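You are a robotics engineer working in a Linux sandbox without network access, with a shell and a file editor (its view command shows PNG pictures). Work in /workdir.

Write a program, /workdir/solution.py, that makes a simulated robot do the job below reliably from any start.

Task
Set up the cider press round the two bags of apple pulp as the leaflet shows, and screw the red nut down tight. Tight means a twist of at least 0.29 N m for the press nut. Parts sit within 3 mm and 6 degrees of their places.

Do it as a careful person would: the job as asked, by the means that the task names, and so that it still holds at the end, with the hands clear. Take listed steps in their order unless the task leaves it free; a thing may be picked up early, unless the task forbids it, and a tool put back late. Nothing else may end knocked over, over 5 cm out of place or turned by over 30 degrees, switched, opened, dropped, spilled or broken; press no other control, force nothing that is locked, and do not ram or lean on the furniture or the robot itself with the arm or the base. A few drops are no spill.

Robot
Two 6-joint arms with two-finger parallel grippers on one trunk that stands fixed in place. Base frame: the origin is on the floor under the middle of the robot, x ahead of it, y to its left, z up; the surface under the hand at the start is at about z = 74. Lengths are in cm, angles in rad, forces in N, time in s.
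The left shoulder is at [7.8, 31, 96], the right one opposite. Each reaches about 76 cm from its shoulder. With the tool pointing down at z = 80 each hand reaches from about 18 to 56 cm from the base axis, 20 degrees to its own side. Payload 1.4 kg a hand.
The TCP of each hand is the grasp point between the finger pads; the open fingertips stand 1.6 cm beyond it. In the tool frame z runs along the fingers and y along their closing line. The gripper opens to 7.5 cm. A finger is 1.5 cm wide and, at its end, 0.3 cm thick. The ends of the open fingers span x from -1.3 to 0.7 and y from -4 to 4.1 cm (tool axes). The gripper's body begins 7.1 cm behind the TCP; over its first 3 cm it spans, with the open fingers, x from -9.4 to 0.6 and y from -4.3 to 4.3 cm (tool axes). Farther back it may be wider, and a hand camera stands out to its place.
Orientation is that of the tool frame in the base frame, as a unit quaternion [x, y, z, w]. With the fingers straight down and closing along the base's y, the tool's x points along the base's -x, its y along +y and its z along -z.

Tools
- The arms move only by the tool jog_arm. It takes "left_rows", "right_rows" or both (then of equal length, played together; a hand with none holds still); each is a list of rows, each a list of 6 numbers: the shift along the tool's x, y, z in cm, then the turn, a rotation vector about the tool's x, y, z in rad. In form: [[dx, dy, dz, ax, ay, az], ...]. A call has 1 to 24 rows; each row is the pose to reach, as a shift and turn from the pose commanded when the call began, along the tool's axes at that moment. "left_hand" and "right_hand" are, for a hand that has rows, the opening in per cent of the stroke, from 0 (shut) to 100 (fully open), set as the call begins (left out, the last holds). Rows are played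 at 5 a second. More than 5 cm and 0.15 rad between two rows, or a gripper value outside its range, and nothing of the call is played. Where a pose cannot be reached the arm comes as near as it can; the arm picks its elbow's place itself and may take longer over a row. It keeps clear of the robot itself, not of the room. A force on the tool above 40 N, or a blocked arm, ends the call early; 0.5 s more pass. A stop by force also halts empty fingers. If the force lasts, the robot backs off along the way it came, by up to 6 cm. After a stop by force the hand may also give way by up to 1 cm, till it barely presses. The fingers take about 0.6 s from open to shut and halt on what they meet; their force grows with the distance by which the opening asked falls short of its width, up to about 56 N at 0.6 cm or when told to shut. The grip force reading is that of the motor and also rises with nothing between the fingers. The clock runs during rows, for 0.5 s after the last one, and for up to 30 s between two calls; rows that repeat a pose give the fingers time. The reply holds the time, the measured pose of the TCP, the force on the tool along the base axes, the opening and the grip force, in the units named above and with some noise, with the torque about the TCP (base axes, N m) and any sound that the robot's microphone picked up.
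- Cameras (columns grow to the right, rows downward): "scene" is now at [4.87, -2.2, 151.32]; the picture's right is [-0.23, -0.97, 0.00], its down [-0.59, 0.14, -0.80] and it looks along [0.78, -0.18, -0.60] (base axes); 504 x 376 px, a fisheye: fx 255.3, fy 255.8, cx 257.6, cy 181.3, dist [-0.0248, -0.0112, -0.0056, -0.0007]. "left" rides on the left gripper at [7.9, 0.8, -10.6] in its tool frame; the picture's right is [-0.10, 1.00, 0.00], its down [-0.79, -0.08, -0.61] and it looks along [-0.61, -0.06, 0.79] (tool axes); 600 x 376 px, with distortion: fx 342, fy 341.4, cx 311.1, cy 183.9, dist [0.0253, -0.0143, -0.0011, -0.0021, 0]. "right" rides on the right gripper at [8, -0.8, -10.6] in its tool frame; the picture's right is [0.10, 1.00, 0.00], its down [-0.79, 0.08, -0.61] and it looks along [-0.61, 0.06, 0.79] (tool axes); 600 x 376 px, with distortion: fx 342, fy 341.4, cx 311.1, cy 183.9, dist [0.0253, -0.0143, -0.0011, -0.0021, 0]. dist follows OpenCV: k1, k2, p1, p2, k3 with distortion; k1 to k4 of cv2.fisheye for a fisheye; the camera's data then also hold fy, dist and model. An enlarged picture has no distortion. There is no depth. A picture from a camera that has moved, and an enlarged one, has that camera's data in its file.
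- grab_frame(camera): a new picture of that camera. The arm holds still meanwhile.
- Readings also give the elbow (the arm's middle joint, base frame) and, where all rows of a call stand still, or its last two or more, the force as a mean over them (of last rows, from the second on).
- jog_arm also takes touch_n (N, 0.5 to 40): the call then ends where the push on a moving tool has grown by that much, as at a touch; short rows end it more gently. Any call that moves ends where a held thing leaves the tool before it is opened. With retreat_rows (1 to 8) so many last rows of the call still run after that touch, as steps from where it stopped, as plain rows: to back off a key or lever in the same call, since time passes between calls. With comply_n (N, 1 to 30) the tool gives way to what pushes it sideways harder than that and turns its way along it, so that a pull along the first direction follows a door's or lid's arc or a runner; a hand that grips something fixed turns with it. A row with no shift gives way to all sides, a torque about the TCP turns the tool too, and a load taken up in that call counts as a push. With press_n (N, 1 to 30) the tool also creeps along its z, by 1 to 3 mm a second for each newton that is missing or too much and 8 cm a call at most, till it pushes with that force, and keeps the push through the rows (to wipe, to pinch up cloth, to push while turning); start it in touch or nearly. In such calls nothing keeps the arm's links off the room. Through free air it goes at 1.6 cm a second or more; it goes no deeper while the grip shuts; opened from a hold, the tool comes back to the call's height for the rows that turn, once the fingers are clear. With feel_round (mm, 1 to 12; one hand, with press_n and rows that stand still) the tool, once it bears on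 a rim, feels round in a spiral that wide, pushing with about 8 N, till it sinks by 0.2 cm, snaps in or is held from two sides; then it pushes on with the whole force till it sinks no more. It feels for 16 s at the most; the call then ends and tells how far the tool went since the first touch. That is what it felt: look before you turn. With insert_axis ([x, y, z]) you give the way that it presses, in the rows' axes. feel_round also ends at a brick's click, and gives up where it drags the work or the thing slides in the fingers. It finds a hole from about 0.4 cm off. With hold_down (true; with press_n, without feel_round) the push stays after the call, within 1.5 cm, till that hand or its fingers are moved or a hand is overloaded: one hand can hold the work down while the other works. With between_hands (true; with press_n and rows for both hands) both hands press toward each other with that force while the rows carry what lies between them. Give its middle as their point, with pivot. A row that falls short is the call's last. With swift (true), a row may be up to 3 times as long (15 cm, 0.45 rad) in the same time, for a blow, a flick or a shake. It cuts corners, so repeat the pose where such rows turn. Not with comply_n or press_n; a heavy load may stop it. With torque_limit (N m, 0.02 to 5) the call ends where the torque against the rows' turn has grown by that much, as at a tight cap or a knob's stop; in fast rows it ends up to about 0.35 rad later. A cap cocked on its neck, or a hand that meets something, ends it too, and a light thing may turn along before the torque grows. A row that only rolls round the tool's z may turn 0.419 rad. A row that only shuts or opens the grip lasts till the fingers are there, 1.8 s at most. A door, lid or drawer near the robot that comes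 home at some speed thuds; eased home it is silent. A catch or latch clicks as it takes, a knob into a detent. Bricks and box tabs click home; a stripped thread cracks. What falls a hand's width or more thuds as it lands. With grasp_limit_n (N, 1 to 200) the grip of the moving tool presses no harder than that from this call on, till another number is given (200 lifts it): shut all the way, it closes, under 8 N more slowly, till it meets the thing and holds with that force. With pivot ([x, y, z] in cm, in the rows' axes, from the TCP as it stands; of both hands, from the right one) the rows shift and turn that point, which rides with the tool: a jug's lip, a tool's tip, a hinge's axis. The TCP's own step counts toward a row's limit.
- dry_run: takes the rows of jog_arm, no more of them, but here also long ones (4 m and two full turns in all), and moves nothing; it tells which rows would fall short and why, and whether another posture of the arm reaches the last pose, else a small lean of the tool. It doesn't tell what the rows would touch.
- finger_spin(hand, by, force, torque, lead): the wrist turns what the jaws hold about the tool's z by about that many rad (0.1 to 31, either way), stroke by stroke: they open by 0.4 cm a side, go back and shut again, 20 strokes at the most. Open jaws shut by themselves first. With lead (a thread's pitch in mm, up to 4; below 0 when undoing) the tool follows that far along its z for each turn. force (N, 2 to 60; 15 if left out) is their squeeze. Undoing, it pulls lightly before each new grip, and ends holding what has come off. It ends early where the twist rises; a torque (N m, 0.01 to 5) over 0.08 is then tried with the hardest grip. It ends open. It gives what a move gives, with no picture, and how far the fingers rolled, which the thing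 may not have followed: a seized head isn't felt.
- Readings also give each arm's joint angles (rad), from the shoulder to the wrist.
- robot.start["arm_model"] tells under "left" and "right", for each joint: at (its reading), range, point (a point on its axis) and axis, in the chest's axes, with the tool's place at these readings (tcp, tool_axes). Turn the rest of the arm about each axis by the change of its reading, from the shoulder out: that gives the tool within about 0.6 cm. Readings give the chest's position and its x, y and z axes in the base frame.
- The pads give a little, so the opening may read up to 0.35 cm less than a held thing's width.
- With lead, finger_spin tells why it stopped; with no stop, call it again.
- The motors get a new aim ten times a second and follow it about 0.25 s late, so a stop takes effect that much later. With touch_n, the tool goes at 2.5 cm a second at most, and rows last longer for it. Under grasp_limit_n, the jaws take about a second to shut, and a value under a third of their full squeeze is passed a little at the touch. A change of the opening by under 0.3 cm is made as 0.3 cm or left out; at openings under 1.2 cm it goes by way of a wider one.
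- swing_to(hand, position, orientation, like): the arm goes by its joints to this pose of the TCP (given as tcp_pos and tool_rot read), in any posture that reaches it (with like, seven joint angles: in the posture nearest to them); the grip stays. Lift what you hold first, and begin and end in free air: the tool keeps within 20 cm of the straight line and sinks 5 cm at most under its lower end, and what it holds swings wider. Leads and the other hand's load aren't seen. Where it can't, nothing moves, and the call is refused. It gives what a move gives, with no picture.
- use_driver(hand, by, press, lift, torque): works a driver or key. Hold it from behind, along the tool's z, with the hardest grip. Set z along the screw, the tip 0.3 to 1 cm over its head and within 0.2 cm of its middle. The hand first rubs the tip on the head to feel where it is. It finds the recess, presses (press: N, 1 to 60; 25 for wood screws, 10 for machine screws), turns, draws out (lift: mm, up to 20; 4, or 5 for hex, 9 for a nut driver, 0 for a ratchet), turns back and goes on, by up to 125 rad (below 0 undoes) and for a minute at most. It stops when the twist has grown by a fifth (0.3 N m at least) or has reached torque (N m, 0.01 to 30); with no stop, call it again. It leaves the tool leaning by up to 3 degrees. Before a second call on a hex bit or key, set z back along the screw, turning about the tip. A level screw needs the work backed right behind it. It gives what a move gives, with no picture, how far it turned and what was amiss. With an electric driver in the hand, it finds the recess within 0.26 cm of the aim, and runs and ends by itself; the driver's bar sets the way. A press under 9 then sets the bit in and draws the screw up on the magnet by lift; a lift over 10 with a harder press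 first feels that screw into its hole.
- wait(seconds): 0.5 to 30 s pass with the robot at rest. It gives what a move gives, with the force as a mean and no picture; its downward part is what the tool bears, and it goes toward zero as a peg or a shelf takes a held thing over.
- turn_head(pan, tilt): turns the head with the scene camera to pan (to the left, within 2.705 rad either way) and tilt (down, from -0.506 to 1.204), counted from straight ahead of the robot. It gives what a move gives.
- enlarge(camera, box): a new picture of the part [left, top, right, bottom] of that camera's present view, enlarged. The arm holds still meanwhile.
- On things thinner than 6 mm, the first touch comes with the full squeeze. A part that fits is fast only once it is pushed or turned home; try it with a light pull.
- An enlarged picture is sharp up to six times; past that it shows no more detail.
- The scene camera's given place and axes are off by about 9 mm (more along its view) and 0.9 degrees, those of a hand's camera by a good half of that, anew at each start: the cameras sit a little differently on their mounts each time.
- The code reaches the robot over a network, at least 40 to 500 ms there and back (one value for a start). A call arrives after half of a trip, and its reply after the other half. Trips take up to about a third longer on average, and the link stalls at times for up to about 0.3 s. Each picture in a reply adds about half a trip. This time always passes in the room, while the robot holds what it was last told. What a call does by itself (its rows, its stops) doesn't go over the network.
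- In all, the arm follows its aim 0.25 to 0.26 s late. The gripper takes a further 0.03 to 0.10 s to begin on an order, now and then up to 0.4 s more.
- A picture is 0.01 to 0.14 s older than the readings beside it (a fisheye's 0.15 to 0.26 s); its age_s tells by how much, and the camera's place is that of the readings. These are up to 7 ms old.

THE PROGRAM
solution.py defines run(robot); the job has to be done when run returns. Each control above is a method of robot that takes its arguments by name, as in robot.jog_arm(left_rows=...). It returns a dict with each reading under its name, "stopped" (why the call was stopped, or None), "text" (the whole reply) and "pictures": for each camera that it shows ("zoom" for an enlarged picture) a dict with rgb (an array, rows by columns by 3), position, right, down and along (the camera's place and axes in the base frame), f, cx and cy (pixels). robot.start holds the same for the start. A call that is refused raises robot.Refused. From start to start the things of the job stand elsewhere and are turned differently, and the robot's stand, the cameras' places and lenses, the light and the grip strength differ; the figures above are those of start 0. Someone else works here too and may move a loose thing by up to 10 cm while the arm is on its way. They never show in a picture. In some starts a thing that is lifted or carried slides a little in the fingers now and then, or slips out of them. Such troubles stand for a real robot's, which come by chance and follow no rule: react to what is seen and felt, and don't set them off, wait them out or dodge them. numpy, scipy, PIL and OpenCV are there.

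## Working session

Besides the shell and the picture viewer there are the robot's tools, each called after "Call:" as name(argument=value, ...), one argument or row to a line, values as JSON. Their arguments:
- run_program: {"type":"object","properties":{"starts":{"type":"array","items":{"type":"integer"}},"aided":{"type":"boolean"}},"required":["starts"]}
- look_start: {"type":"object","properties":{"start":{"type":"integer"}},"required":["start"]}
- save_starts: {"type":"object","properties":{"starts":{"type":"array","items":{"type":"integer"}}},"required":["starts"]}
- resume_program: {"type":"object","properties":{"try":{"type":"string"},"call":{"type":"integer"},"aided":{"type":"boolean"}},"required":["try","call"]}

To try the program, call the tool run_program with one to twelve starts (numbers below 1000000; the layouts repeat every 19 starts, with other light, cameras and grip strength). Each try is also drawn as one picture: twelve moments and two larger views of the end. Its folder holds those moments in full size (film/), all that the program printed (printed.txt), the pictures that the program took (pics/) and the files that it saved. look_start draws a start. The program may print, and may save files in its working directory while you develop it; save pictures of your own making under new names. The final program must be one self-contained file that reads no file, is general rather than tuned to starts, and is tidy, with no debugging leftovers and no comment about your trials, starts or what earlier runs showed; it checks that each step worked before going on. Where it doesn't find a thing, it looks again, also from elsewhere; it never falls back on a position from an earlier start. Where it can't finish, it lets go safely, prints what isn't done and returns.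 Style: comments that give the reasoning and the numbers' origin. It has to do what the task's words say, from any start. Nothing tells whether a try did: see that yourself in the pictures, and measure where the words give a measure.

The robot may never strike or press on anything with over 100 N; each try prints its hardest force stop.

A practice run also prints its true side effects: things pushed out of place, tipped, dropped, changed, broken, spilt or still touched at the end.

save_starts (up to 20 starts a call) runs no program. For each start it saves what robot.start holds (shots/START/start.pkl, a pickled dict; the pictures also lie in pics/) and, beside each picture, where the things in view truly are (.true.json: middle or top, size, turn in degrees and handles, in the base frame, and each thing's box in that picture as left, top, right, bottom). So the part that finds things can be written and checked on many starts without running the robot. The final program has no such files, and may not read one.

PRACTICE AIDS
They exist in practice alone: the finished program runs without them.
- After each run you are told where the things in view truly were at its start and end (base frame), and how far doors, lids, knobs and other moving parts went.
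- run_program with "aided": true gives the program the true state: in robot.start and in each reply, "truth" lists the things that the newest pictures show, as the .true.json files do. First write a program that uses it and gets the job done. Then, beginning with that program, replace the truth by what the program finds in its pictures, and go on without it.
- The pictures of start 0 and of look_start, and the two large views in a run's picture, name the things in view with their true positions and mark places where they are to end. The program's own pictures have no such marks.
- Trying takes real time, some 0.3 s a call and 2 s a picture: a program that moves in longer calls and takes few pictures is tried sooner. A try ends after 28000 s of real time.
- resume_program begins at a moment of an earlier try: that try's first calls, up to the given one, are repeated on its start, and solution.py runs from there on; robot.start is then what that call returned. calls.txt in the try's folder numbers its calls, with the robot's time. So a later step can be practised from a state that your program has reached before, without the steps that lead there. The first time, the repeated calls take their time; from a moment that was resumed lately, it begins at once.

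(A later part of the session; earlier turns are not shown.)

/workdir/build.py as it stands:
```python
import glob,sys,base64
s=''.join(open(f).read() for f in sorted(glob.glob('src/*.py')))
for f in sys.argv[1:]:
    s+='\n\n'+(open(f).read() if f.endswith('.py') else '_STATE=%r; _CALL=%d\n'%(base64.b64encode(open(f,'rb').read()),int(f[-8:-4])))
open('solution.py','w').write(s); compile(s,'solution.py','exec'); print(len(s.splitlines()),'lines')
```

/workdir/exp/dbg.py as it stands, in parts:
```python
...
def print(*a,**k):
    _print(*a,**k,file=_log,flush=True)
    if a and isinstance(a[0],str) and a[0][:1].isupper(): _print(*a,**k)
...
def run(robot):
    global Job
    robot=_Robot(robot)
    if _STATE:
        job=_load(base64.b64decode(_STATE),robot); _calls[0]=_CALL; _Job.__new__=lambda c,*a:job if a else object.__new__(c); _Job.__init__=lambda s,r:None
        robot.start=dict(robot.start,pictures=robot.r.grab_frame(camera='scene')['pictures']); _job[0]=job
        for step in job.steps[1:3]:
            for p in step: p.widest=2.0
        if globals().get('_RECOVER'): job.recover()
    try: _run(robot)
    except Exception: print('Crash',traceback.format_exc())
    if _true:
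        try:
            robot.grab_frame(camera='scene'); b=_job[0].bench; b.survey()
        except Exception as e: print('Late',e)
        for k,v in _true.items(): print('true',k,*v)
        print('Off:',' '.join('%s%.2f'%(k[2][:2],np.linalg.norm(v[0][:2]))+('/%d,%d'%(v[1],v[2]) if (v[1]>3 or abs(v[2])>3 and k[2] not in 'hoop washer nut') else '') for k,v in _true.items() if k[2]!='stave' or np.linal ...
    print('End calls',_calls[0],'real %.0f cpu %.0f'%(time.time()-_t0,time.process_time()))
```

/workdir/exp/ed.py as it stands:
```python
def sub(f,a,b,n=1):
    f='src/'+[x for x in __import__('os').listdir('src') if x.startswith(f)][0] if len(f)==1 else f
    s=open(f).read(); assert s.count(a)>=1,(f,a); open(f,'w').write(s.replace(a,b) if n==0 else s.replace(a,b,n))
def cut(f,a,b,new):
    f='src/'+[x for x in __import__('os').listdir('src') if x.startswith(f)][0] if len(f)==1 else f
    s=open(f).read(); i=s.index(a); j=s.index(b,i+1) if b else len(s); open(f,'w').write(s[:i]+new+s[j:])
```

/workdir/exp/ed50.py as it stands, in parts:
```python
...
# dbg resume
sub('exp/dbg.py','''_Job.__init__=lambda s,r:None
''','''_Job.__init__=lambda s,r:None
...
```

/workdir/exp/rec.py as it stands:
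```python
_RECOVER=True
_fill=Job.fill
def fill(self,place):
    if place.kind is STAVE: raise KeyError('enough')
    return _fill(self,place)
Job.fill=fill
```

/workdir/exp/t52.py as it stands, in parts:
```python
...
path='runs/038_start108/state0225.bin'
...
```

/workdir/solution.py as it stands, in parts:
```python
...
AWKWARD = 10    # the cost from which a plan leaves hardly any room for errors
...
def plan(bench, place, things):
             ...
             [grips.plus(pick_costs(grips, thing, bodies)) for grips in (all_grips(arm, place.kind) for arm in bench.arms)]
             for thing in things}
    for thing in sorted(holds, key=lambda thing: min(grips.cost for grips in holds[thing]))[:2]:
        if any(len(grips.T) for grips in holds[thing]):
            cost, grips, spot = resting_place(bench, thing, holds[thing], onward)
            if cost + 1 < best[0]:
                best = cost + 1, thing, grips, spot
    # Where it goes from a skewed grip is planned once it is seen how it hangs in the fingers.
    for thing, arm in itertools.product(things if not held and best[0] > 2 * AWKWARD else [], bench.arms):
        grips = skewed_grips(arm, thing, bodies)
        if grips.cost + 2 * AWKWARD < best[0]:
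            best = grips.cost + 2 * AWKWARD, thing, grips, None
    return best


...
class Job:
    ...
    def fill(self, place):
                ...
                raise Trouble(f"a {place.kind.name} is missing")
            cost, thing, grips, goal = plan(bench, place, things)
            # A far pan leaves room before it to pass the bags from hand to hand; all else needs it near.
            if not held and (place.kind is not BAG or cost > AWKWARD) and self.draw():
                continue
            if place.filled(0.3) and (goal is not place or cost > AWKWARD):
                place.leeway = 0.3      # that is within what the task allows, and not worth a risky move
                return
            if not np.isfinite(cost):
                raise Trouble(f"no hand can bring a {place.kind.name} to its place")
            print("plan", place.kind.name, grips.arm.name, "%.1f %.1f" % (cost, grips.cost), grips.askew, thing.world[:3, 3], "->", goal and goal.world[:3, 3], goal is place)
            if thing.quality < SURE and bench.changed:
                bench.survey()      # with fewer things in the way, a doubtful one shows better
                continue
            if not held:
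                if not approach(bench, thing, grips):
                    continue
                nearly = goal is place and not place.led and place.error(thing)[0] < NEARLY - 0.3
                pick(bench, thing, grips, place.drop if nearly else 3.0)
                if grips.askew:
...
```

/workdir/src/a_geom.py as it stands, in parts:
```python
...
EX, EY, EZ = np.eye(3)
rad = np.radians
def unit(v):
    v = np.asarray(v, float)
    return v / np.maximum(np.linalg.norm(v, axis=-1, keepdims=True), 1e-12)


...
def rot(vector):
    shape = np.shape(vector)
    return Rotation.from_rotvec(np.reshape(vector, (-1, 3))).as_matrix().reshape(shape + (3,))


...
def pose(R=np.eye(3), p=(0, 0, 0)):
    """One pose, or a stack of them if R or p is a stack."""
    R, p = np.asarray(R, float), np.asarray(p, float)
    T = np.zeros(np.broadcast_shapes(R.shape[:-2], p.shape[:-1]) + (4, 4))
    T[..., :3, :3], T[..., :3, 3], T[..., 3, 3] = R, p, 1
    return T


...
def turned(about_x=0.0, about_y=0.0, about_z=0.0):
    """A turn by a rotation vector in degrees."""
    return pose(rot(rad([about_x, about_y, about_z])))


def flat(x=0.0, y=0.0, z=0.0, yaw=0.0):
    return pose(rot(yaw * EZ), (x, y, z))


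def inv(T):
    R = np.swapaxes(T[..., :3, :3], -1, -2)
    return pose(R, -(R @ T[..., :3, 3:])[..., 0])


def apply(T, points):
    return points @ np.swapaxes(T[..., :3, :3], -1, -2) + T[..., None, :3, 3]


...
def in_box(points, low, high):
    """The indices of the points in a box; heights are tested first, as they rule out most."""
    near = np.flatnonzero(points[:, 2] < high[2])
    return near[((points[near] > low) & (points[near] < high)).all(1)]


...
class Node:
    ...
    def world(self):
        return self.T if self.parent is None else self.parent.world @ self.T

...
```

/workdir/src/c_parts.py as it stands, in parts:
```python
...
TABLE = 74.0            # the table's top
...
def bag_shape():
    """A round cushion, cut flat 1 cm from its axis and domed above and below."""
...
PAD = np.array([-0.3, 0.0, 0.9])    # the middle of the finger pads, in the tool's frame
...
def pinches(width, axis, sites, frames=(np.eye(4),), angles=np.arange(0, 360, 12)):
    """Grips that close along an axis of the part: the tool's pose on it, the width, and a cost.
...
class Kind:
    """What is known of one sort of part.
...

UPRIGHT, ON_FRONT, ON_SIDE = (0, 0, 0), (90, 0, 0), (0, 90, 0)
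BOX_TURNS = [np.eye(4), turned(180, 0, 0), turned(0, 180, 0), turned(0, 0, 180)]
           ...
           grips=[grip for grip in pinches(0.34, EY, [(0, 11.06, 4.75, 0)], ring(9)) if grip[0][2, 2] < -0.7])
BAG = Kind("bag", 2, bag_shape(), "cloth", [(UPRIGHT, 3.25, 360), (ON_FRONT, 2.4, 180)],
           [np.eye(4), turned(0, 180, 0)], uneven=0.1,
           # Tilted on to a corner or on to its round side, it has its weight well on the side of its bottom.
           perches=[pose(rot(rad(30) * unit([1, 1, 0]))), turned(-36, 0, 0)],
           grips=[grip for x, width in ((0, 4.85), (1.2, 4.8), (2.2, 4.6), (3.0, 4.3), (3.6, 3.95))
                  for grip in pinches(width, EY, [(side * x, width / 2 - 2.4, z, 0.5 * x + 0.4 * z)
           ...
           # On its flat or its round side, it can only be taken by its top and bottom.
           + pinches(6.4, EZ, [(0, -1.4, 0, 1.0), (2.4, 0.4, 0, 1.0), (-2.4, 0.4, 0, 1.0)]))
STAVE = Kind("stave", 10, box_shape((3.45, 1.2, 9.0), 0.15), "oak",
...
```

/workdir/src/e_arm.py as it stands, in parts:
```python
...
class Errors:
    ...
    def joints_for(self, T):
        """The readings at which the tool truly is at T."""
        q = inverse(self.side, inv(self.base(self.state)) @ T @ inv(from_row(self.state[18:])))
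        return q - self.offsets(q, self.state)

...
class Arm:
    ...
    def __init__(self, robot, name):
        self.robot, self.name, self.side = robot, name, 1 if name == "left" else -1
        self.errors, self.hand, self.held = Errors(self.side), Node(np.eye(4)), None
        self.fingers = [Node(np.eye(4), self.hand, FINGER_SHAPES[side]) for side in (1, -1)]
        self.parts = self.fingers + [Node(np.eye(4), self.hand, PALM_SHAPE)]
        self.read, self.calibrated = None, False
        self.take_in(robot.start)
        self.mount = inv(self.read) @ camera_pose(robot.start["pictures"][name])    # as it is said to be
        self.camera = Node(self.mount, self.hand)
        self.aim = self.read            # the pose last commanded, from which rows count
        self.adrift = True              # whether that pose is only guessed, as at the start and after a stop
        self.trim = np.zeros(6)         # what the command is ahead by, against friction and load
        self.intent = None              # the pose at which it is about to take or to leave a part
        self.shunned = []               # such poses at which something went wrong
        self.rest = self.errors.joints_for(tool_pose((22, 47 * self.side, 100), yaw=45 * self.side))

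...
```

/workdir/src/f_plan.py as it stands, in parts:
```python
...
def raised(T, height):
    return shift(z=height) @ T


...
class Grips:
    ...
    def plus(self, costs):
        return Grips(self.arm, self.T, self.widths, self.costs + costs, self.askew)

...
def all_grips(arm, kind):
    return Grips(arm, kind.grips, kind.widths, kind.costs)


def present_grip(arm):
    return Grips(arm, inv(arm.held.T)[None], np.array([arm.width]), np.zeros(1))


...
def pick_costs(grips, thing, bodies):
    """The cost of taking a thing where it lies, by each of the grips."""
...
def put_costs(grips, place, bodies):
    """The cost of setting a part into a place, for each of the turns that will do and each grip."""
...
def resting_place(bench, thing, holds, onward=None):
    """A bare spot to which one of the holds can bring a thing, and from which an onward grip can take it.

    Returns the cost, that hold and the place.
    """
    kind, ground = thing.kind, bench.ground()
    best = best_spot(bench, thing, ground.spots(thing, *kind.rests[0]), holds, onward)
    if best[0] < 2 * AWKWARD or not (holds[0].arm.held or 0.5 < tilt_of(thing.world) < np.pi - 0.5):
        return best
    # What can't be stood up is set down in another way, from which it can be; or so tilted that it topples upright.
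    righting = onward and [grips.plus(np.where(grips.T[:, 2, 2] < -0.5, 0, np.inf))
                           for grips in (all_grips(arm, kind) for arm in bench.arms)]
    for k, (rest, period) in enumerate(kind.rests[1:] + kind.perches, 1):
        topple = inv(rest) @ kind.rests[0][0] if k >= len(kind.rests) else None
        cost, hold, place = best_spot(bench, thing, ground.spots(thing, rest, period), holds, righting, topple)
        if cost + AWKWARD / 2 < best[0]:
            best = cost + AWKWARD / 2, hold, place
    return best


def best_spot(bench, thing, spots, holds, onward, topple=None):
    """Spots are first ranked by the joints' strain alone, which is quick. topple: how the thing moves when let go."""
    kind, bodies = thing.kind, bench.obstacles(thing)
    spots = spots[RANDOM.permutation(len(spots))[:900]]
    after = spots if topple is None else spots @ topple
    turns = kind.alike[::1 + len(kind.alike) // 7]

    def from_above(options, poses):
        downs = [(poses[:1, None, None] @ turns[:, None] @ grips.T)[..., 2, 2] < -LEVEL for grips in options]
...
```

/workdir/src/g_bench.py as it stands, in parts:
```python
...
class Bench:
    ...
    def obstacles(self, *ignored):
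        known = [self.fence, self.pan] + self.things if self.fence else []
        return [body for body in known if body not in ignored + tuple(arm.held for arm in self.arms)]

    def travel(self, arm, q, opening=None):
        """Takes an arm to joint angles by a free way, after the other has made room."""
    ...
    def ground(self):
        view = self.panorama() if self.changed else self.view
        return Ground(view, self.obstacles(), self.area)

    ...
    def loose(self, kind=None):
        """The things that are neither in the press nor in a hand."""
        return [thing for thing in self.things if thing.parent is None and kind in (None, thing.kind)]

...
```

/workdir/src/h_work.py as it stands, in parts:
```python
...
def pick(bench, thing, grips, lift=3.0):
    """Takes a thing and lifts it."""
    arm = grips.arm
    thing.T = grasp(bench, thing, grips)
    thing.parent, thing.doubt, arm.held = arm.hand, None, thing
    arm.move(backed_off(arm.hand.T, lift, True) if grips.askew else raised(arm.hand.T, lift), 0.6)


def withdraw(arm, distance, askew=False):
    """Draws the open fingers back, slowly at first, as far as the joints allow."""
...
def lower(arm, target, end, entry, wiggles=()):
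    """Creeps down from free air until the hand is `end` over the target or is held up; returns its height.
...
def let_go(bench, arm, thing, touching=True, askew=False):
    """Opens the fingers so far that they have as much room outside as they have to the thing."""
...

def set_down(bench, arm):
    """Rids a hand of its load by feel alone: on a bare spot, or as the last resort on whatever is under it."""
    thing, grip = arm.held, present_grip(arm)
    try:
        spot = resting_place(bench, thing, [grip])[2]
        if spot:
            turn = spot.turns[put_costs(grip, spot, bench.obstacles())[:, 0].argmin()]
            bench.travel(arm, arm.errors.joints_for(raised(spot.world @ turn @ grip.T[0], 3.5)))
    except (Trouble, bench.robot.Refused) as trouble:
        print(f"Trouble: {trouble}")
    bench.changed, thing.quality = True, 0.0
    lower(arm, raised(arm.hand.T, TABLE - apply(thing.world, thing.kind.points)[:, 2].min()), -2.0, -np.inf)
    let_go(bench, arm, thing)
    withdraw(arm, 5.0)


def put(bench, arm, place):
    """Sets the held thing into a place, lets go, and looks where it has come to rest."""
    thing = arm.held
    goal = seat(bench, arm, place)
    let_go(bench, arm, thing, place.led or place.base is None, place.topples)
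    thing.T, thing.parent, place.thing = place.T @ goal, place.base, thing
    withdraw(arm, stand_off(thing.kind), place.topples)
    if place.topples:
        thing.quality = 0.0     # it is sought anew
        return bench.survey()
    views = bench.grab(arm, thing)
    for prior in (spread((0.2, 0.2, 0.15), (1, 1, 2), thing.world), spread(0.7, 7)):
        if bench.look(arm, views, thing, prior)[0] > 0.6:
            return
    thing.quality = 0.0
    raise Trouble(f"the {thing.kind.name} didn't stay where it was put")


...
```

```bash
cd /workdir && cat > exp/t54.py <<'EOF'
exec(open('exp/t52.py').read().split("def show")[0])
bag=b.loose(BAG)[0]; ground=b.ground(); B=b.obstacles()
righting=[g.plus(np.where(g.T[:,2,2]<-0.5,0,np.inf)) for g in (all_grips(a,BAG) for a in b.arms)]
for T in (bag.T,flat(40,0,76.4,rad(20))@turned(-90,0,0),flat(58,-1,76.4,rad(70))@turned(90,0,0)):
    bag.T=T; print(T[:3])
    holds=[g.plus(pick_costs(g,bag,B)) for g in (all_grips(a,BAG) for a in b.arms)]
    for g in holds:
        for k in range(min(8,len(g.T))): print('  ',g.arm.name,'%.1f'%g.costs[k],(g.T[k]@np.r_[PAD,1])[:3],g.T[k][:3,2],g.T[k][:3,1])
    for rest,_ in BAG.perches:
        spots=ground.spots(bag,rest,360)
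        for on in (None,righting):
            c,h,p=best_spot(b,bag,spots,holds,on,inv(rest)@BAG.rests[0][0]); print(len(spots),c,p and p.T[:3,3],flush=True)
EOF
export OMP_NUM_THREADS=1 OPENBLAS_NUM_THREADS=1; python3 exp/t54.py | sed 's/np.float64//g;s/array//g'
```

```text
[[ 0.98 -0.07  0.17 51.99]
 [-0.12  0.51  0.85  1.88]
 [-0.14 -0.86  0.49 77.56]]
   right 5.9 [ 0.  -1.4  0. ] [0.1  0.99 0.  ] [0. 0. 1.]
   right 10.1 [ 0.  -1.4  0. ] [0.31 0.95 0.  ] [0. 0. 1.]
2997 inf None
2997 inf None
2613 9.007587628164844 [68.05 -7.28 77.53]
2613 13.951234809806898 [ 68.05 -22.28  77.53]
[[ 0.94 -0.   -0.34 40.  ]
 [ 0.34  0.    0.94  0.  ]
 [ 0.   -1.    0.   76.4 ]]
   left 3.3 [ 0.  -1.4  0. ] [0.5  0.87 0.  ] [0. 0. 1.]
   left 3.7 [-2.4  0.4  0. ] [0.5  0.87 0.  ] [ 0.  0. -1.]
   left 3.8 [-0.  -1.4  0. ] [0.31 0.95 0.  ] [ 0.  0. -1.]
   left 3.9 [ 0.  -1.4  0. ] [0.1  0.99 0.  ] [ 0.  0. -1.]
   left 3.9 [ 0.  -1.4  0. ] [0.67 0.74 0.  ] [0. 0. 1.]
   left 4.0 [-0.  -1.4  0. ] [0.5  0.87 0.  ] [ 0.  0. -1.]
   left 4.7 [-2.4  0.4  0. ] [0.67 0.74 0.  ] [0. 0. 1.]
   left 5.9 [-2.4  0.4  0. ] [0.5  0.87 0.  ] [0. 0. 1.]
   right 3.3 [ 0.  -1.4  0. ] [0.5  0.87 0.  ] [0. 0. 1.]
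   right 3.9 [ 0.  -1.4  0. ] [0.67 0.74 0.  ] [0. 0. 1.]
   right 4.5 [-2.4  0.4  0. ] [0.67 0.74 0.  ] [0. 0. 1.]
   right 5.9 [-2.4  0.4  0. ] [0.5  0.87 0.  ] [0. 0. 1.]
   right 9.0 [ 0.  -1.4  0. ] [0.81 0.59 0.  ] [0. 0. 1.]
2997 inf None
2997 inf None
2613 7.3885504353487095 [76.05 16.72 77.53]
2613 16.452926378266238 [ 69.05 -21.28  77.53]
[[ 0.34 -0.    0.94 58.  ]
 [ 0.94  0.   -0.34 -1.  ]
 [ 0.    1.    0.   76.4 ]]
   right 7.9 [ 0.  -1.4  0. ] [ 0.5  -0.87  0.  ] [ 0.  0. -1.]
2997 inf None
2997 inf None
2613 inf None
2613 inf None
```

```bash
cd /workdir && python3 - <<'EOF'
import sys; sys.path.insert(0,'exp')
from ed import *
sub('f','''    for thing, arm in itertools.product(things if not held and best[0] > 2 * AWKWARD else [], bench.arms):
''','''    cramped = [thing for thing in things if best[0] == np.inf or min(grips.cost for grips in holds[thing]) > AWKWARD]
    for thing, arm in itertools.product(cramped if not held and best[0] > 2 * AWKWARD else [], bench.arms):
''')
sub('i','''            if not np.isfinite(cost):
''','''            if not np.isfinite(cost):
                if held:
                    thing.quality = 0.0     # it is set down wherever it can be, and sought anew
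''')
sub('exp/dbg.py',"robot.start=dict(robot.start,pictures=robot.r.grab_frame(camera='scene')['pictures'])","robot.start=dict(robot.start,pictures=robot.grab_frame(camera='scene')['pictures'])")
EOF
head -3 runs/038_start108/calls.txt; sed -n '54,60p;222,230p' runs/038_start108/calls.txt; python3 build.py exp/dbg.py runs/038_start108/state0225.bin exp/rec.py; sed -i 's/_CALL=225/_CALL=226/' solution.py
```

```text
1 3.1 s jog_arm
2 4.1 s swing_to
3 7.3 s jog_arm
54 161.8 s jog_arm
55 164.4 s jog_arm
56 168.7 s jog_arm
57 168.9 s grab_frame
58 173.2 s jog_arm
59 177.2 s jog_arm
60 178.2 s swing_to
222 558.0 s enlarge
223 558.4 s enlarge
224 558.7 s enlarge
225 559.2 s enlarge
226 559.6 s enlarge
227 576.3 s enlarge
228 576.7 s enlarge
229 577.1 s enlarge
230 577.5 s enlarge
2844 lines
```

Call:
resume_program(
  try="038_start108",
  call=226,
  aided=true,
)

```text
start 108: the program ran to its end; ended at 1296 s after 293 calls; force stops 0; side effects: press bag on the floor; picture: runs/039_start108/film.png
truly, at the start (base frame, cm): press pan middle [51.7, -15.6, 83.8], turned -94.0 degrees; oak stave middle [44.2, 18.3, 78.9], turned -123.0 degrees; oak stave middle [48.6, 17.1, 78.9], turned -55.0 degrees; oak stave middle [51.9, 14.8, 78.9], turned -90.0 degrees; oak stave middle [37.4, 19.1, 78.9], turned -83.0 degrees; oak stave middle [76.8, 1.7, 78.5], turned 57.0 degrees; oak stave middle [39.9, 7.8, 78.9], turned -90.0 degrees; oak stave middle [45.9, 7.8, 78.9], turned -90.0 degrees; oak stave middle [49.7, 7.2, 78.9], turned 106.0 degrees; oak stave middle [57.9, 7.8, 78.9], turned -90.0 degrees; oak stave middle [61.5, 8.7, 78.9], turned 69.0 degrees; basket hoop middle [59.3, -47.5, 75.3], turned -90.0 degrees; pulp bag middle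 [59.4, 24.8, 77.6], turned 0.0 degrees; half board middle [46.6, -50.2, 76.1], turned -90.0 degrees; press block middle [39.5, -36.0, 75.9], turned 0.0 degrees; pulp bag middle [44.4, 24.7, 77.6], turned 0.0 degrees
truly, at the end (base frame, cm): press pan middle [45.3, -15.2, 83.8], turned -95.0 degrees; oak stave middle [44.2, 18.3, 78.9], turned -123.0 degrees; oak stave middle [48.6, 17.1, 78.9], turned -55.0 degrees; oak stave middle [51.9, 14.8, 78.9], turned -90.0 degrees; oak stave middle [37.4, 19.1, 78.9], turned -83.0 degrees; oak stave middle [76.8, 1.7, 78.5], turned 57.0 degrees; oak stave middle [39.9, 7.8, 78.9], turned -90.0 degrees; oak stave middle [45.9, 7.8, 78.9], turned -90.0 degrees; oak stave middle [49.6, 7.5, 78.9], turned 105.0 degrees; oak stave middle [57.9, 7.8, 78.9], turned -90.0 degrees; oak stave middle [61.5, 8.7, 78.9], turned 69.0 degrees; basket hoop middle [59.3, -47.5, 75.3], turned -90.0 degrees; pulp bag middle [20.1, -36.1, 3.2], turned -76.0 degrees; half board middle [46.6, -50.2, 76.1], turned -90.0 degrees; press block middle [39.5, -36.0, 75.9], turned 0.0 degrees; pulp bag middle [48.9, -15.4, 80.6], turned -94.0 degrees
Trouble: no hand can bring a bag to its place
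Trouble: the right arm fell short
Trouble: the right arm fell short
Trouble: no hand can bring a bag to its place
Trouble: no hand can bring a bag to its place
Giving up: no hand can bring a bag to its place
Not done: 1 x bag not in place; 10 x stave not in place; 1 x hoop not in place; 2 x half board not in place; 2 x block not in place; 1 x drilled block not in place; 1 x washer not in place; 1 x nut not in place; the nut isn't tight
Off: ba0.23
End calls 519 real 2315 cpu 1317
```

```bash
cd /workdir; d=$(ls -d runs/* | tail -1); echo $d; cut -c1-230 $d/log.txt | head -90
```

```text
runs/039_start108
  !! call 227 grab_frame ['taken']
== recover 227
  !! call 228 enlarge ['4.36 times; it has an f, cx and cy of its own']
  L1 c235 survey 20 things 3s pan [ 45.84 -14.94] -94.2 weak []
== state 235 prepare () real 334 cpu 4
== state 235 fill bag real 334 cpu 5
plan bag right 23.1 3.1 True [51.99  1.88 77.56] -> None False
  !! call 236 jog_arm []
  L2 c242 t606 r 0.83 0.80 hand [-0.13 -0.13  0.09 -0.   -0.15 -0.04] bag [-0.06 -0.15  0.05 -0.38  1.47 -0.43] [0.16 0.1  0.06]
  L3 c244 t610 r 0.89 0.84 hand [-0.04  0.02  0.01  0.01  0.01  0.03] bag [-0.12 -0.04 -0.02  0.19 -0.26 -0.34] [0.14 0.07 0.06]
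   gripped 6.65 of 6.24 lean 23 [-0.05  0.   -0.13  0.   -0.22 -0.  ]
   choose bag 31 [50.66  0.35 78.78] tilt 64 -> [50.08  0.46 78.92] tilt 65
  L4 c254 t623 r 0.92 0.69 hand [ 0.25  0.06  0.14  0.23  0.08 -0.1 ] bag [ 0.16 -0.06 -0.01  0.61 -0.66  1.5 ] [0.05 0.03 0.02]
Trouble: no hand can bring a bag to its place
== recover 265
     23.39 23.48 lag 0.09 [-0.08  0.28] [-0.5 -0.1 -2. ] 
     23.14 23.21 lag 0.07 [0.   0.15] [ 1.2 -2.7 -1.1] 
     22.89 22.82 lag -0.07 [-0.01 -0.  ] [ 0.9 -1.6 -1.5] 
     22.64 22.70 lag 0.06 [-0.02  0.05] [ 1.3 -0.3 -1.7] 
     22.14 22.14 lag 0.00 [ 0.01 -0.01] [ 0.4 -0.8 -2.3] 
     21.64 21.68 lag 0.04 [0.03 0.04] [ 0.8 -0.1 -2.3] 
     21.14 21.23 lag 0.09 [-0.07  0.07] [-0.5  0.  -2.6] 
     20.64 20.62 lag -0.02 [ 0.05 -0.05] [ 0.2 -1.3 -1.8] 
     20.14 20.24 lag 0.10 [ 0.07 -0.04] [ 0.5 -0.5 -1.6] 
     19.64 19.75 lag 0.11 [0.02 0.04] [ 1.4 -0.2 -1.6] 
     19.14 19.13 lag -0.01 [ 0.06 -0.1 ] [ 0.3 -1.3 -2.9] 
     18.64 18.80 lag 0.16 [-0.1   0.04] [ 0.9 -0.4 -2. ] 
     18.14 18.28 lag 0.14 [-0.04  0.01] [-0.2 -0.3 -2.4] 
     17.64 17.72 lag 0.08 [-0.03 -0.06] [ 1.  -0.4 -2.3] 
     17.14 17.21 lag 0.07 [ 0.01 -0.04] [ 0.5 -0.5 -2.8] 
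     16.64 16.82 lag 0.18 [0.04 0.  ] [ 0.  -0.3 -3.1] 
     16.14 16.25 lag 0.11 [-0.05  0.05] [ 0.9 -1.3 -2.5] 
     15.64 15.80 lag 0.16 [-0.    0.08] [-0.7 -0.3 -1.2] 
     15.14 15.34 lag 0.20 [-0.    0.06] [-0.2  0.8 -1.6] 
     14.64 14.83 lag 0.19 [ 0.07 -0.05] [-0.3  0.  -0.9] 
     14.14 14.30 lag 0.16 [-0.04 -0.02] [-0.5 -0.2 -1.9] 
     13.64 13.80 lag 0.16 [ 0.02 -0.05] [-0.3 -0.1 -2.7] 
     13.14 13.23 lag 0.09 [-0.02  0.07] [-0.4  0.2 -1.1] 
     12.64 12.83 lag 0.19 [0.02 0.03] [-0.2 -0.4 -2.3] 
     12.14 12.38 lag 0.24 [0.05 0.06] [ 0.7 -0.6 -2.2] 
     11.64 11.73 lag 0.09 [ 0.04 -0.08] [ 0.   0.7 -2.1] 
     11.14 11.29 lag 0.15 [ 0.02 -0.01] [-0.3  0.8 -1.3] 
     10.64 10.77 lag 0.13 [0.02 0.  ] [-0.4 -0.3 -2.2] 
     10.14 10.26 lag 0.12 [-0.05  0.12] [-0.2 -0.5 -2.3] 
     9.64 9.78 lag 0.14 [ 0.   -0.01] [-0.5  0.2 -1.6] 
     9.14 9.32 lag 0.18 [ 0.   -0.04] [ 0.2 -0.6 -2. ] 
     8.64 8.86 lag 0.22 [0.01 0.01] [-0.4  0.2 -3.5] 
     8.14 8.29 lag 0.15 [-0.05  0.04] [-0.1  0.  -2.1] 
     7.64 7.80 lag 0.16 [0.08 0.  ] [-0.5 -0.9 -2.1] 
     7.14 7.20 lag 0.06 [ 0.   -0.01] [-1.8  1.7 -1.8] 
     6.64 6.75 lag 0.11 [ 0.03 -0.07] [ 1.1 -0.7 -2.2] 
     6.14 6.28 lag 0.14 [-0.06  0.09] [-0.1 -0.9 -0.2] 
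     5.64 5.80 lag 0.16 [-0.01  0.03] [ 0.9 -1.  -1.3] 
     5.14 5.22 lag 0.08 [0.08 0.01] [ 0.3  0.2 -2. ] 
     4.64 4.73 lag 0.09 [-0.04  0.04] [-1.3  0.6 -2.7] 
     4.14 4.19 lag 0.05 [ 0.   -0.05] [-1.2 -0.6 -2.2] 
     3.64 3.80 lag 0.16 [ 0.04 -0.06] [ 0.  -0.4 -2.2] 
     3.14 3.31 lag 0.17 [-0.03  0.08] [-0.3  0.2 -2. ] 
     2.64 2.75 lag 0.11 [-0.06  0.03] [-0.6  0.7 -1.7] 
     2.14 2.22 lag 0.08 [ 0.08 -0.08] [ 1.7 -2.2 -3.2] 
     1.64 1.82 lag 0.18 [0.05 0.02] [-0.3 -0.4 -2.1] 
     1.14 1.35 lag 0.21 [0.05 0.01] [-0.5 -0.4 -1. ] 
     0.64 0.78 lag 0.14 [-0.07  0.05] [ 0.8 -1.  -2. ] 
     0.14 0.28 lag 0.15 [-0.05  0.03] [ 0.8 -1.6 -3.5] 
     -0.36 -0.13 lag 0.23 [-0.03 -0.03] [ 0.5  0.2 -2.4] 
     -0.86 -0.61 lag 0.25 [0.04 0.01] [ 0.3  0.2 -2.7] 
     -1.36 -1.07 lag 0.29 [ 0.15 -0.1 ] [-1.5  1.8  0. ] 
  !! call 318 jog_arm ["right hand out of reach, approached as far as the arm can: row 2 (row 2: the arm would meet the robot's body; short by 0.4 cm and 0.0 rad)"]
Trouble: the right arm fell short
== recover 318
     23.02 22.72 lag -0.30 [-0.16  0.22] [-0.3  0.3 -2.5] 
     22.77 22.42 lag -0.35 [0.02 0.08] [ 2.2 -1.6 -2. ] 
     22.52 22.19 lag -0.33 [-0.08  0.02] [ 0.5  0.3 -3. ] 
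     22.02 21.63 lag -0.39 [-0.1  -0.01] [ 0.8 -1.6 -1.3] 
     21.52 21.07 lag -0.45 [ 0.03 -0.05] [ 1.7 -2.  -0.8] 
     21.02 20.74 lag -0.28 [ 0.08 -0.01] [ 0.5 -0.1 -1.4] 
     20.52 20.31 lag -0.22 [ 0.02 -0.01] [-0.3  1.  -3.4] 
     20.02 19.79 lag -0.23 [ 0.02 -0.02] [ 0.  -0.2 -1.7] 
     19.52 19.30 lag -0.22 [-0.03 -0.02] [ 1.4 -0.9 -2.3] 
     19.02 18.80 lag -0.22 [-0.06  0.03] [-0.5  0.6 -1.5] 
     18.52 18.36 lag -0.16 [0.05 0.01] [ 0.6  0.4 -2.1] 
     18.02 17.91 lag -0.11 [-0.   -0.05] [-0.1 -0.1 -2.3] 
     17.52 17.30 lag -0.22 [-0.06  0.03] [ 0.5  0.1 -2.1] 
     17.02 16.84 lag -0.18 [ 0.02 -0.04] [-0.5 -0.9 -1.9] 
     16.52 16.42 lag -0.10 [ 0.05 -0.04] [ 0.4  0.7 -1.8] 
     16.02 15.90 lag -0.12 [-0.    0.01] [-0.2  0.4 -1.1] 
     15.52 15.32 lag -0.20 [-0.05  0.05] [ 0.  -1.2 -1.9] 
     15.02 14.89 lag -0.13 [ 0.02 -0.03] [-0.4 -0.4 -3. ] 
     14.52 14.42 lag -0.11 [0.04 0.05] [ 0.8 -0.5 -2.4] 
     14.02 13.83 lag -0.19 [-0.03  0.08] [-1.1 -0.4 -3.4] 
```

```bash
cd /workdir; d=runs/039_start108; grep -v " lag " $d/log.txt | cut -c1-230 | tail -n +14
```

```text
Trouble: no hand can bring a bag to its place
== recover 265
  !! call 318 jog_arm ["right hand out of reach, approached as far as the arm can: row 2 (row 2: the arm would meet the robot's body; short by 0.4 cm and 0.0 rad)"]
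Trouble: the right arm fell short
== recover 318
  !! call 380 jog_arm ["right hand out of reach, approached as far as the arm can: row 2 (row 2: the arm would meet the robot's body; short by 0.3 cm and 0.0 rad)"]
Trouble: the right arm fell short
== recover 380
   lower -> 12.07 (end -2.00 entry -inf) [ -0.02  -0.04 -12.07   0.27   0.38  -0.21] [ 2.2 -2.9  5.4]
  !! call 418 jog_arm ['heard: thud']
  L5 c430 survey 19 things 210s pan [ 45.83 -14.94] -94.2 weak []
  L6 c433 t962 l 0.00 0.91 hand [-0.02  0.07 -0.    0.04 -0.07 -0.11]
  L7 c437 t978 r 0.00 0.91 hand [-0.04  0.02 -0.02 -0.06 -0.03 -0.13]
  L8 c441 t993 l 0.00 0.92 hand [-0.04  0.08 -0.   -0.04  0.07 -0.04]
  L9 c445 t1006 r 0.00 0.91 hand [-0.01  0.05  0.01 -0.13  0.06  0.05]
  L10 c450 t1021 l 0.00 0.86 hand [-0.06  0.07 -0.04 -0.14  0.01 -0.06]
  L11 c455 t1040 r 0.00 0.89 hand [ 0.01 -0.07 -0.01 -0.01  0.01  0.05]
  L12 c460 t1058 l 0.00 0.83 hand [-0.    0.05 -0.01 -0.08  0.05 -0.02]
  L13 c465 t1077 r 0.00 0.85 hand [-0.03 -0.03 -0.04 -0.02  0.11  0.06]
Trouble: no hand can bring a bag to its place
== recover 465
  L14 c474 survey 19 things 136s pan [ 45.84 -14.95] -94.2 weak []
  L15 c477 t1151 l 0.00 0.91 hand [-0.02  0.02  0.01 -0.04 -0.08 -0.07]
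  L16 c481 t1165 r 0.00 0.91 hand [-0.01  0.05 -0.01 -0.07 -0.03 -0.16]
  L17 c485 t1178 l 0.00 0.92 hand [-0.03  0.05 -0.02 -0.05 -0.01 -0.04]
  L18 c489 t1190 r 0.00 0.91 hand [-0.01  0.04  0.   -0.11  0.04  0.03]
  L19 c494 t1204 l 0.00 0.85 hand [-0.04  0.05 -0.01 -0.14  0.    0.04]
  L20 c499 t1223 r 0.00 0.89 hand [-0.01 -0.07 -0.   -0.02 -0.02  0.1 ]
  L21 c504 t1240 l 0.00 0.84 hand [-0.01  0.03  0.   -0.05  0.04 -0.02]
  L22 c509 t1258 r 0.00 0.86 hand [-0.06 -0.01 -0.03  0.01  0.08  0.03]
Trouble: no hand can bring a bag to its place
Giving up: no hand can bring a bag to its place
Not done: 1 x bag not in place; 10 x stave not in place; 1 x hoop not in place; 2 x half board not in place; 2 x block not in place; 1 x drilled block not in place; 1 x washer not in place; 1 x nut not in place; the nut isn't tigh
  L23 c519 survey 19 things 135s pan [ 45.84 -14.95] -94.2 weak []
true (0, 0, 'bag') [-0.11  0.2   0.02] 0 1.0
Off: ba0.23
End calls 519 real 2315 cpu 1317
```

View /workdir/runs/039_start108/film.png

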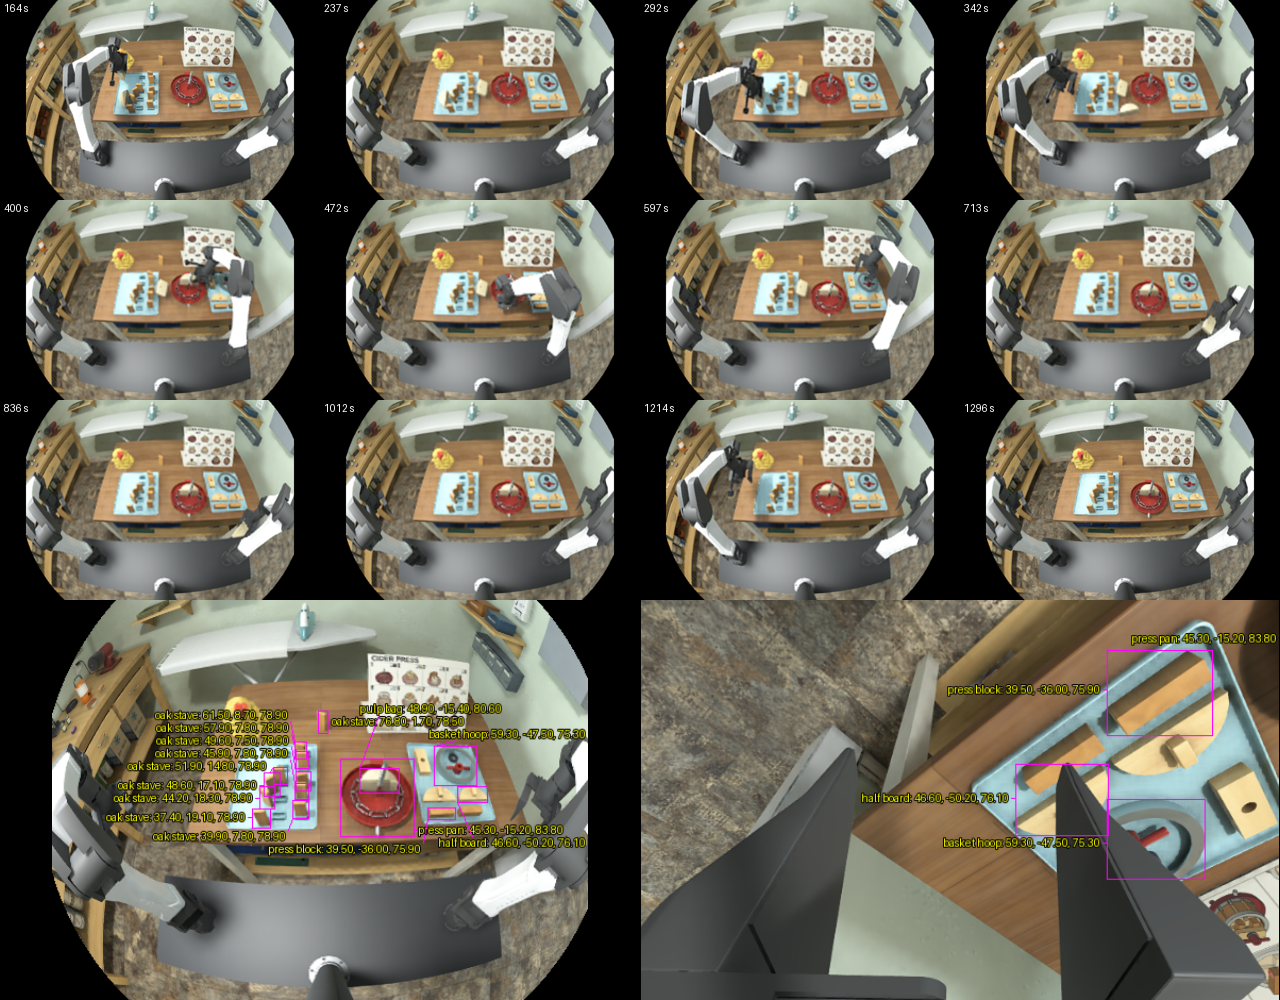

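```bash
cd /workdir && cat > exp/ed55.py <<'EOF'
import sys; sys.path.insert(0,'exp')
from ed import *
cut('c','BAG = Kind(','           grips=[grip for x, width','''BAG = Kind("bag", 2, bag_shape(), "cloth", [(UPRIGHT, 3.25, 360), (ON_FRONT, 2.4, 180), (ON_BACK, 2.45, 180)],
           [np.eye(4), turned(0, 180, 0)], uneven=0.1,
           # Tilted on to a corner or its round side, it is 7 degrees or more short of falling the wrong way.
           perches=[pose(rot(rad(tilt) * unit(axis))) for tilt, axis in ((40, (1, 1, 0)), (41, (-1, 1, 0)), (36, -EX))],
''')
sub('c','UPRIGHT, ON_FRONT, ON_SIDE = (0, 0, 0), (90, 0, 0), (0, 90, 0)','UPRIGHT, ON_FRONT, ON_BACK, ON_SIDE = (0, 0, 0), (90, 0, 0), (-90, 0, 0), (0, 90, 0)')
sub('c','pinches(6.4, EZ, [(0, -1.4, 0, 1.0), (2.4, 0.4, 0, 1.0), (-2.4, 0.4, 0, 1.0)]))','pinches(6.4, EZ, [(0, -1.4, 0, 1.0), (2.4, 0.4, 0, 1.0), (2.6, -1.1, 0, 1.0)], BOX_TURNS[::2]))')
cut('f','    # What can\'t be stood up is set','def best_spot(','''    # What can't be stood up is set down in another way, from which it can be; or so tilted that it topples upright.
    righted = np.array([rest for rest, _ in kind.rests[:1] + kind.perches])[:, None, None] @ kind.alike[:, None]
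    righting = onward and [grips.plus(np.where((righted @ grips.T)[..., 2, 2].min((0, 1)) < -0.5, 0, np.inf))
                           for grips in (all_grips(arm, kind) for arm in bench.arms)]
    for k, (rest, period) in enumerate(kind.rests[1:] + kind.perches, 1):
        topple = inv(rest) @ kind.rests[0][0] if k >= len(kind.rests) else None
        # Laid down as it lies now, it gains nothing but room round it; so that comes last.
        same = onward and topple is None and (thing.world[2, :3] @ kind.alike[:, :3, :3] @ rest[2, :3]).max() > 0.7
        extra = 1.5 * AWKWARD if same else 0.5 * AWKWARD
        cost, hold, place = best_spot(bench, thing, ground.spots(thing, rest, period), holds, righting, topple)
        if cost + extra < best[0]:
            best = cost + extra, hold, place
    return best


''')
cut('h','def set_down(','def put(','''def set_down(bench, arm):
    """Rids a hand of its load by feel alone: on a bare spot, or else where it was taken from."""
    thing, grip = arm.held, present_grip(arm)
    spot = resting_place(bench, thing, [grip])[2]
    T = spot.world @ spot.turns[put_costs(grip, spot, bench.obstacles())[:, 0].argmin()] @ grip.T[0] if spot else arm.source
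    try:
        bench.travel(arm, arm.errors.joints_for(raised(T, 3.5)))
    except (Trouble, bench.robot.Refused):
        # Then it has to go on whatever is under it; but never beside the table.
        if not len(in_box(thing.world[None, :2, 3], *bench.area)):
            raise
    bench.changed, thing.quality = True, 0.0
    lower(arm, raised(arm.hand.T, TABLE - apply(thing.world, thing.kind.points)[:, 2].min()), -2.0, -np.inf)
    topples = bool(spot) and spot.topples
    let_go(bench, arm, thing, askew=topples)
    withdraw(arm, 5.0, topples)


''')
sub('h','thing.parent, thing.doubt, arm.held = arm.hand, None, thing','thing.parent, thing.doubt, arm.held, arm.source = arm.hand, None, thing, arm.hand.T')
sub('e','''        self.shunned = [] ''','''        self.source = None              # the pose at which it took its load
        self.shunned = [] ''')
EOF
python3 exp/ed55.py; grep -n "def in_box" -A8 src/a_geom.py; export OMP_NUM_THREADS=1 OPENBLAS_NUM_THREADS=1; python3 exp/t52.py | sed 's/np.float64//g;s/array//g' | head -8
```

```text
104:def in_box(points, low, high):
105-    """The indices of the points in a box; heights are tested first, as they rule out most."""
106-    near = np.flatnonzero(points[:, 2] < high[2])
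107-    return near[((points[near] > low) & (points[near] < high)).all(1)]
108-
109-
110-class Solid:
111-    """Planes (normal . x <= offset), cut by a cylinder and bored by another, both about local z."""
112-
[(inf), (5.854264545077544)]
cost 26.5 right False ((6.4), ([ 0.04,  0.49, -0.87])) (([ 68.05, -22.28,  77.53]), ([ 0.  , -0.59,  0.81]), True, False) 28s
(58, -1) 0 90 cost 12.0 right False ((6.4), ([ 0.5 , -0.  , -0.87])) (([67.05, -8.28, 79.56]), ([-0.45,  0.45,  0.77]), True, False) 29s
(58, -1) 70 90 cost 17.4 right False ((6.4), ([ 0.17,  0.47, -0.87])) (([67.05, -9.28, 79.56]), ([-0.45,  0.45,  0.77]), True, False) 26s
(40, 0) 20 -90 cost 12.7 right False ((6.4), ([ 0.47,  0.17, -0.87])) (([67.05, -5.28, 78.18]), ([-0.46, -0.46,  0.75]), True, False) 38s
(58, -1) 120 -90 cost 23.7 right True ((6.592705684456832), ([ 0.25,  0.08, -0.96])) None 27s
(50, 24) 30 90 cost 15.6 left False ((6.4), ([ 0.27,  0.15, -0.95])) (([ 68.05, -10.28,  79.56]), ([-0.45,  0.45,  0.77]), True, False) 24s
(62, -15) 0 90 cost 24.1 right True ((6.239753722907196), ([ 0.22,  0.1 , -0.97])) None 28s
```

```bash
cd /workdir && python3 - <<'EOF'
import sys; sys.path.insert(0,'exp')
from ed import *
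sub('h','if not len(in_box(thing.world[None, :2, 3], *bench.area)):','if not np.array_equal(thing.world[:2, 3].clip(*bench.area), thing.world[:2, 3]):')
EOF
cat >> exp/rec.py <<'EOF'
TRIES=2
EOF
python3 build.py exp/dbg.py runs/038_start108/state0225.bin exp/rec.py; sed -i 's/_CALL=225/_CALL=226/' solution.py
```

```text
2852 lines
```

Call:
resume_program(
  try="038_start108",
  call=226,
  aided=true,
)

```text
start 108: the program ran to its end; ended at 1342 s after 344 calls; force stops 0; side effects: none; picture: runs/040_start108/film.png
truly, at the start (base frame, cm): press pan middle [51.7, -15.6, 83.8], turned -94.0 degrees; oak stave middle [44.2, 18.3, 78.9], turned -123.0 degrees; oak stave middle [48.6, 17.1, 78.9], turned -55.0 degrees; oak stave middle [51.9, 14.8, 78.9], turned -90.0 degrees; oak stave middle [37.4, 19.1, 78.9], turned -83.0 degrees; oak stave middle [76.8, 1.7, 78.5], turned 57.0 degrees; oak stave middle [39.9, 7.8, 78.9], turned -90.0 degrees; oak stave middle [45.9, 7.8, 78.9], turned -90.0 degrees; oak stave middle [49.7, 7.2, 78.9], turned 106.0 degrees; oak stave middle [57.9, 7.8, 78.9], turned -90.0 degrees; oak stave middle [61.5, 8.7, 78.9], turned 69.0 degrees; basket hoop middle [59.3, -47.5, 75.3], turned -90.0 degrees; pulp bag middle [59.4, 24.8, 77.6], turned 0.0 degrees; half board middle [46.6, -50.2, 76.1], turned -90.0 degrees; press block middle [39.5, -36.0, 75.9], turned 0.0 degrees; pulp bag middle [44.4, 24.7, 77.6], turned 0.0 degrees
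truly, at the end (base frame, cm): press pan middle [45.3, -15.2, 83.8], turned -95.0 degrees; oak stave middle [43.9, 19.0, 78.9], turned -124.0 degrees; oak stave middle [48.4, 17.8, 78.9], turned -55.0 degrees; oak stave middle [51.7, 15.6, 78.9], turned -90.0 degrees; oak stave middle [37.1, 19.8, 78.9], turned -83.0 degrees; oak stave middle [76.8, 1.7, 78.5], turned 57.0 degrees; oak stave middle [39.7, 8.5, 78.9], turned -90.0 degrees; oak stave middle [45.7, 8.6, 78.9], turned -90.0 degrees; oak stave middle [49.4, 8.2, 78.9], turned 105.0 degrees; oak stave middle [57.7, 8.7, 78.9], turned -89.0 degrees; oak stave middle [61.3, 9.5, 78.9], turned 69.0 degrees; basket hoop middle [59.3, -47.5, 75.3], turned -90.0 degrees; pulp bag middle [64.1, 1.3, 77.1], turned -14.0 degrees; half board middle [46.6, -50.2, 76.1], turned -90.0 degrees; press block middle [39.5, -36.0, 75.9], turned 0.0 degrees; pulp bag middle [48.9, -15.4, 80.6], turned -94.0 degrees
Trouble: the fingers didn't close on the bag
Trouble: the bag isn't where it was seen
Giving up: the bag isn't where it was seen
Not done: 1 x bag not in place; 10 x stave not in place; 1 x hoop not in place; 2 x half board not in place; 2 x block not in place; 1 x drilled block not in place; 1 x washer not in place; 1 x nut not in place; the nut isn't tight
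Off: ba0.23
End calls 570 real 1813 cpu 1161
```

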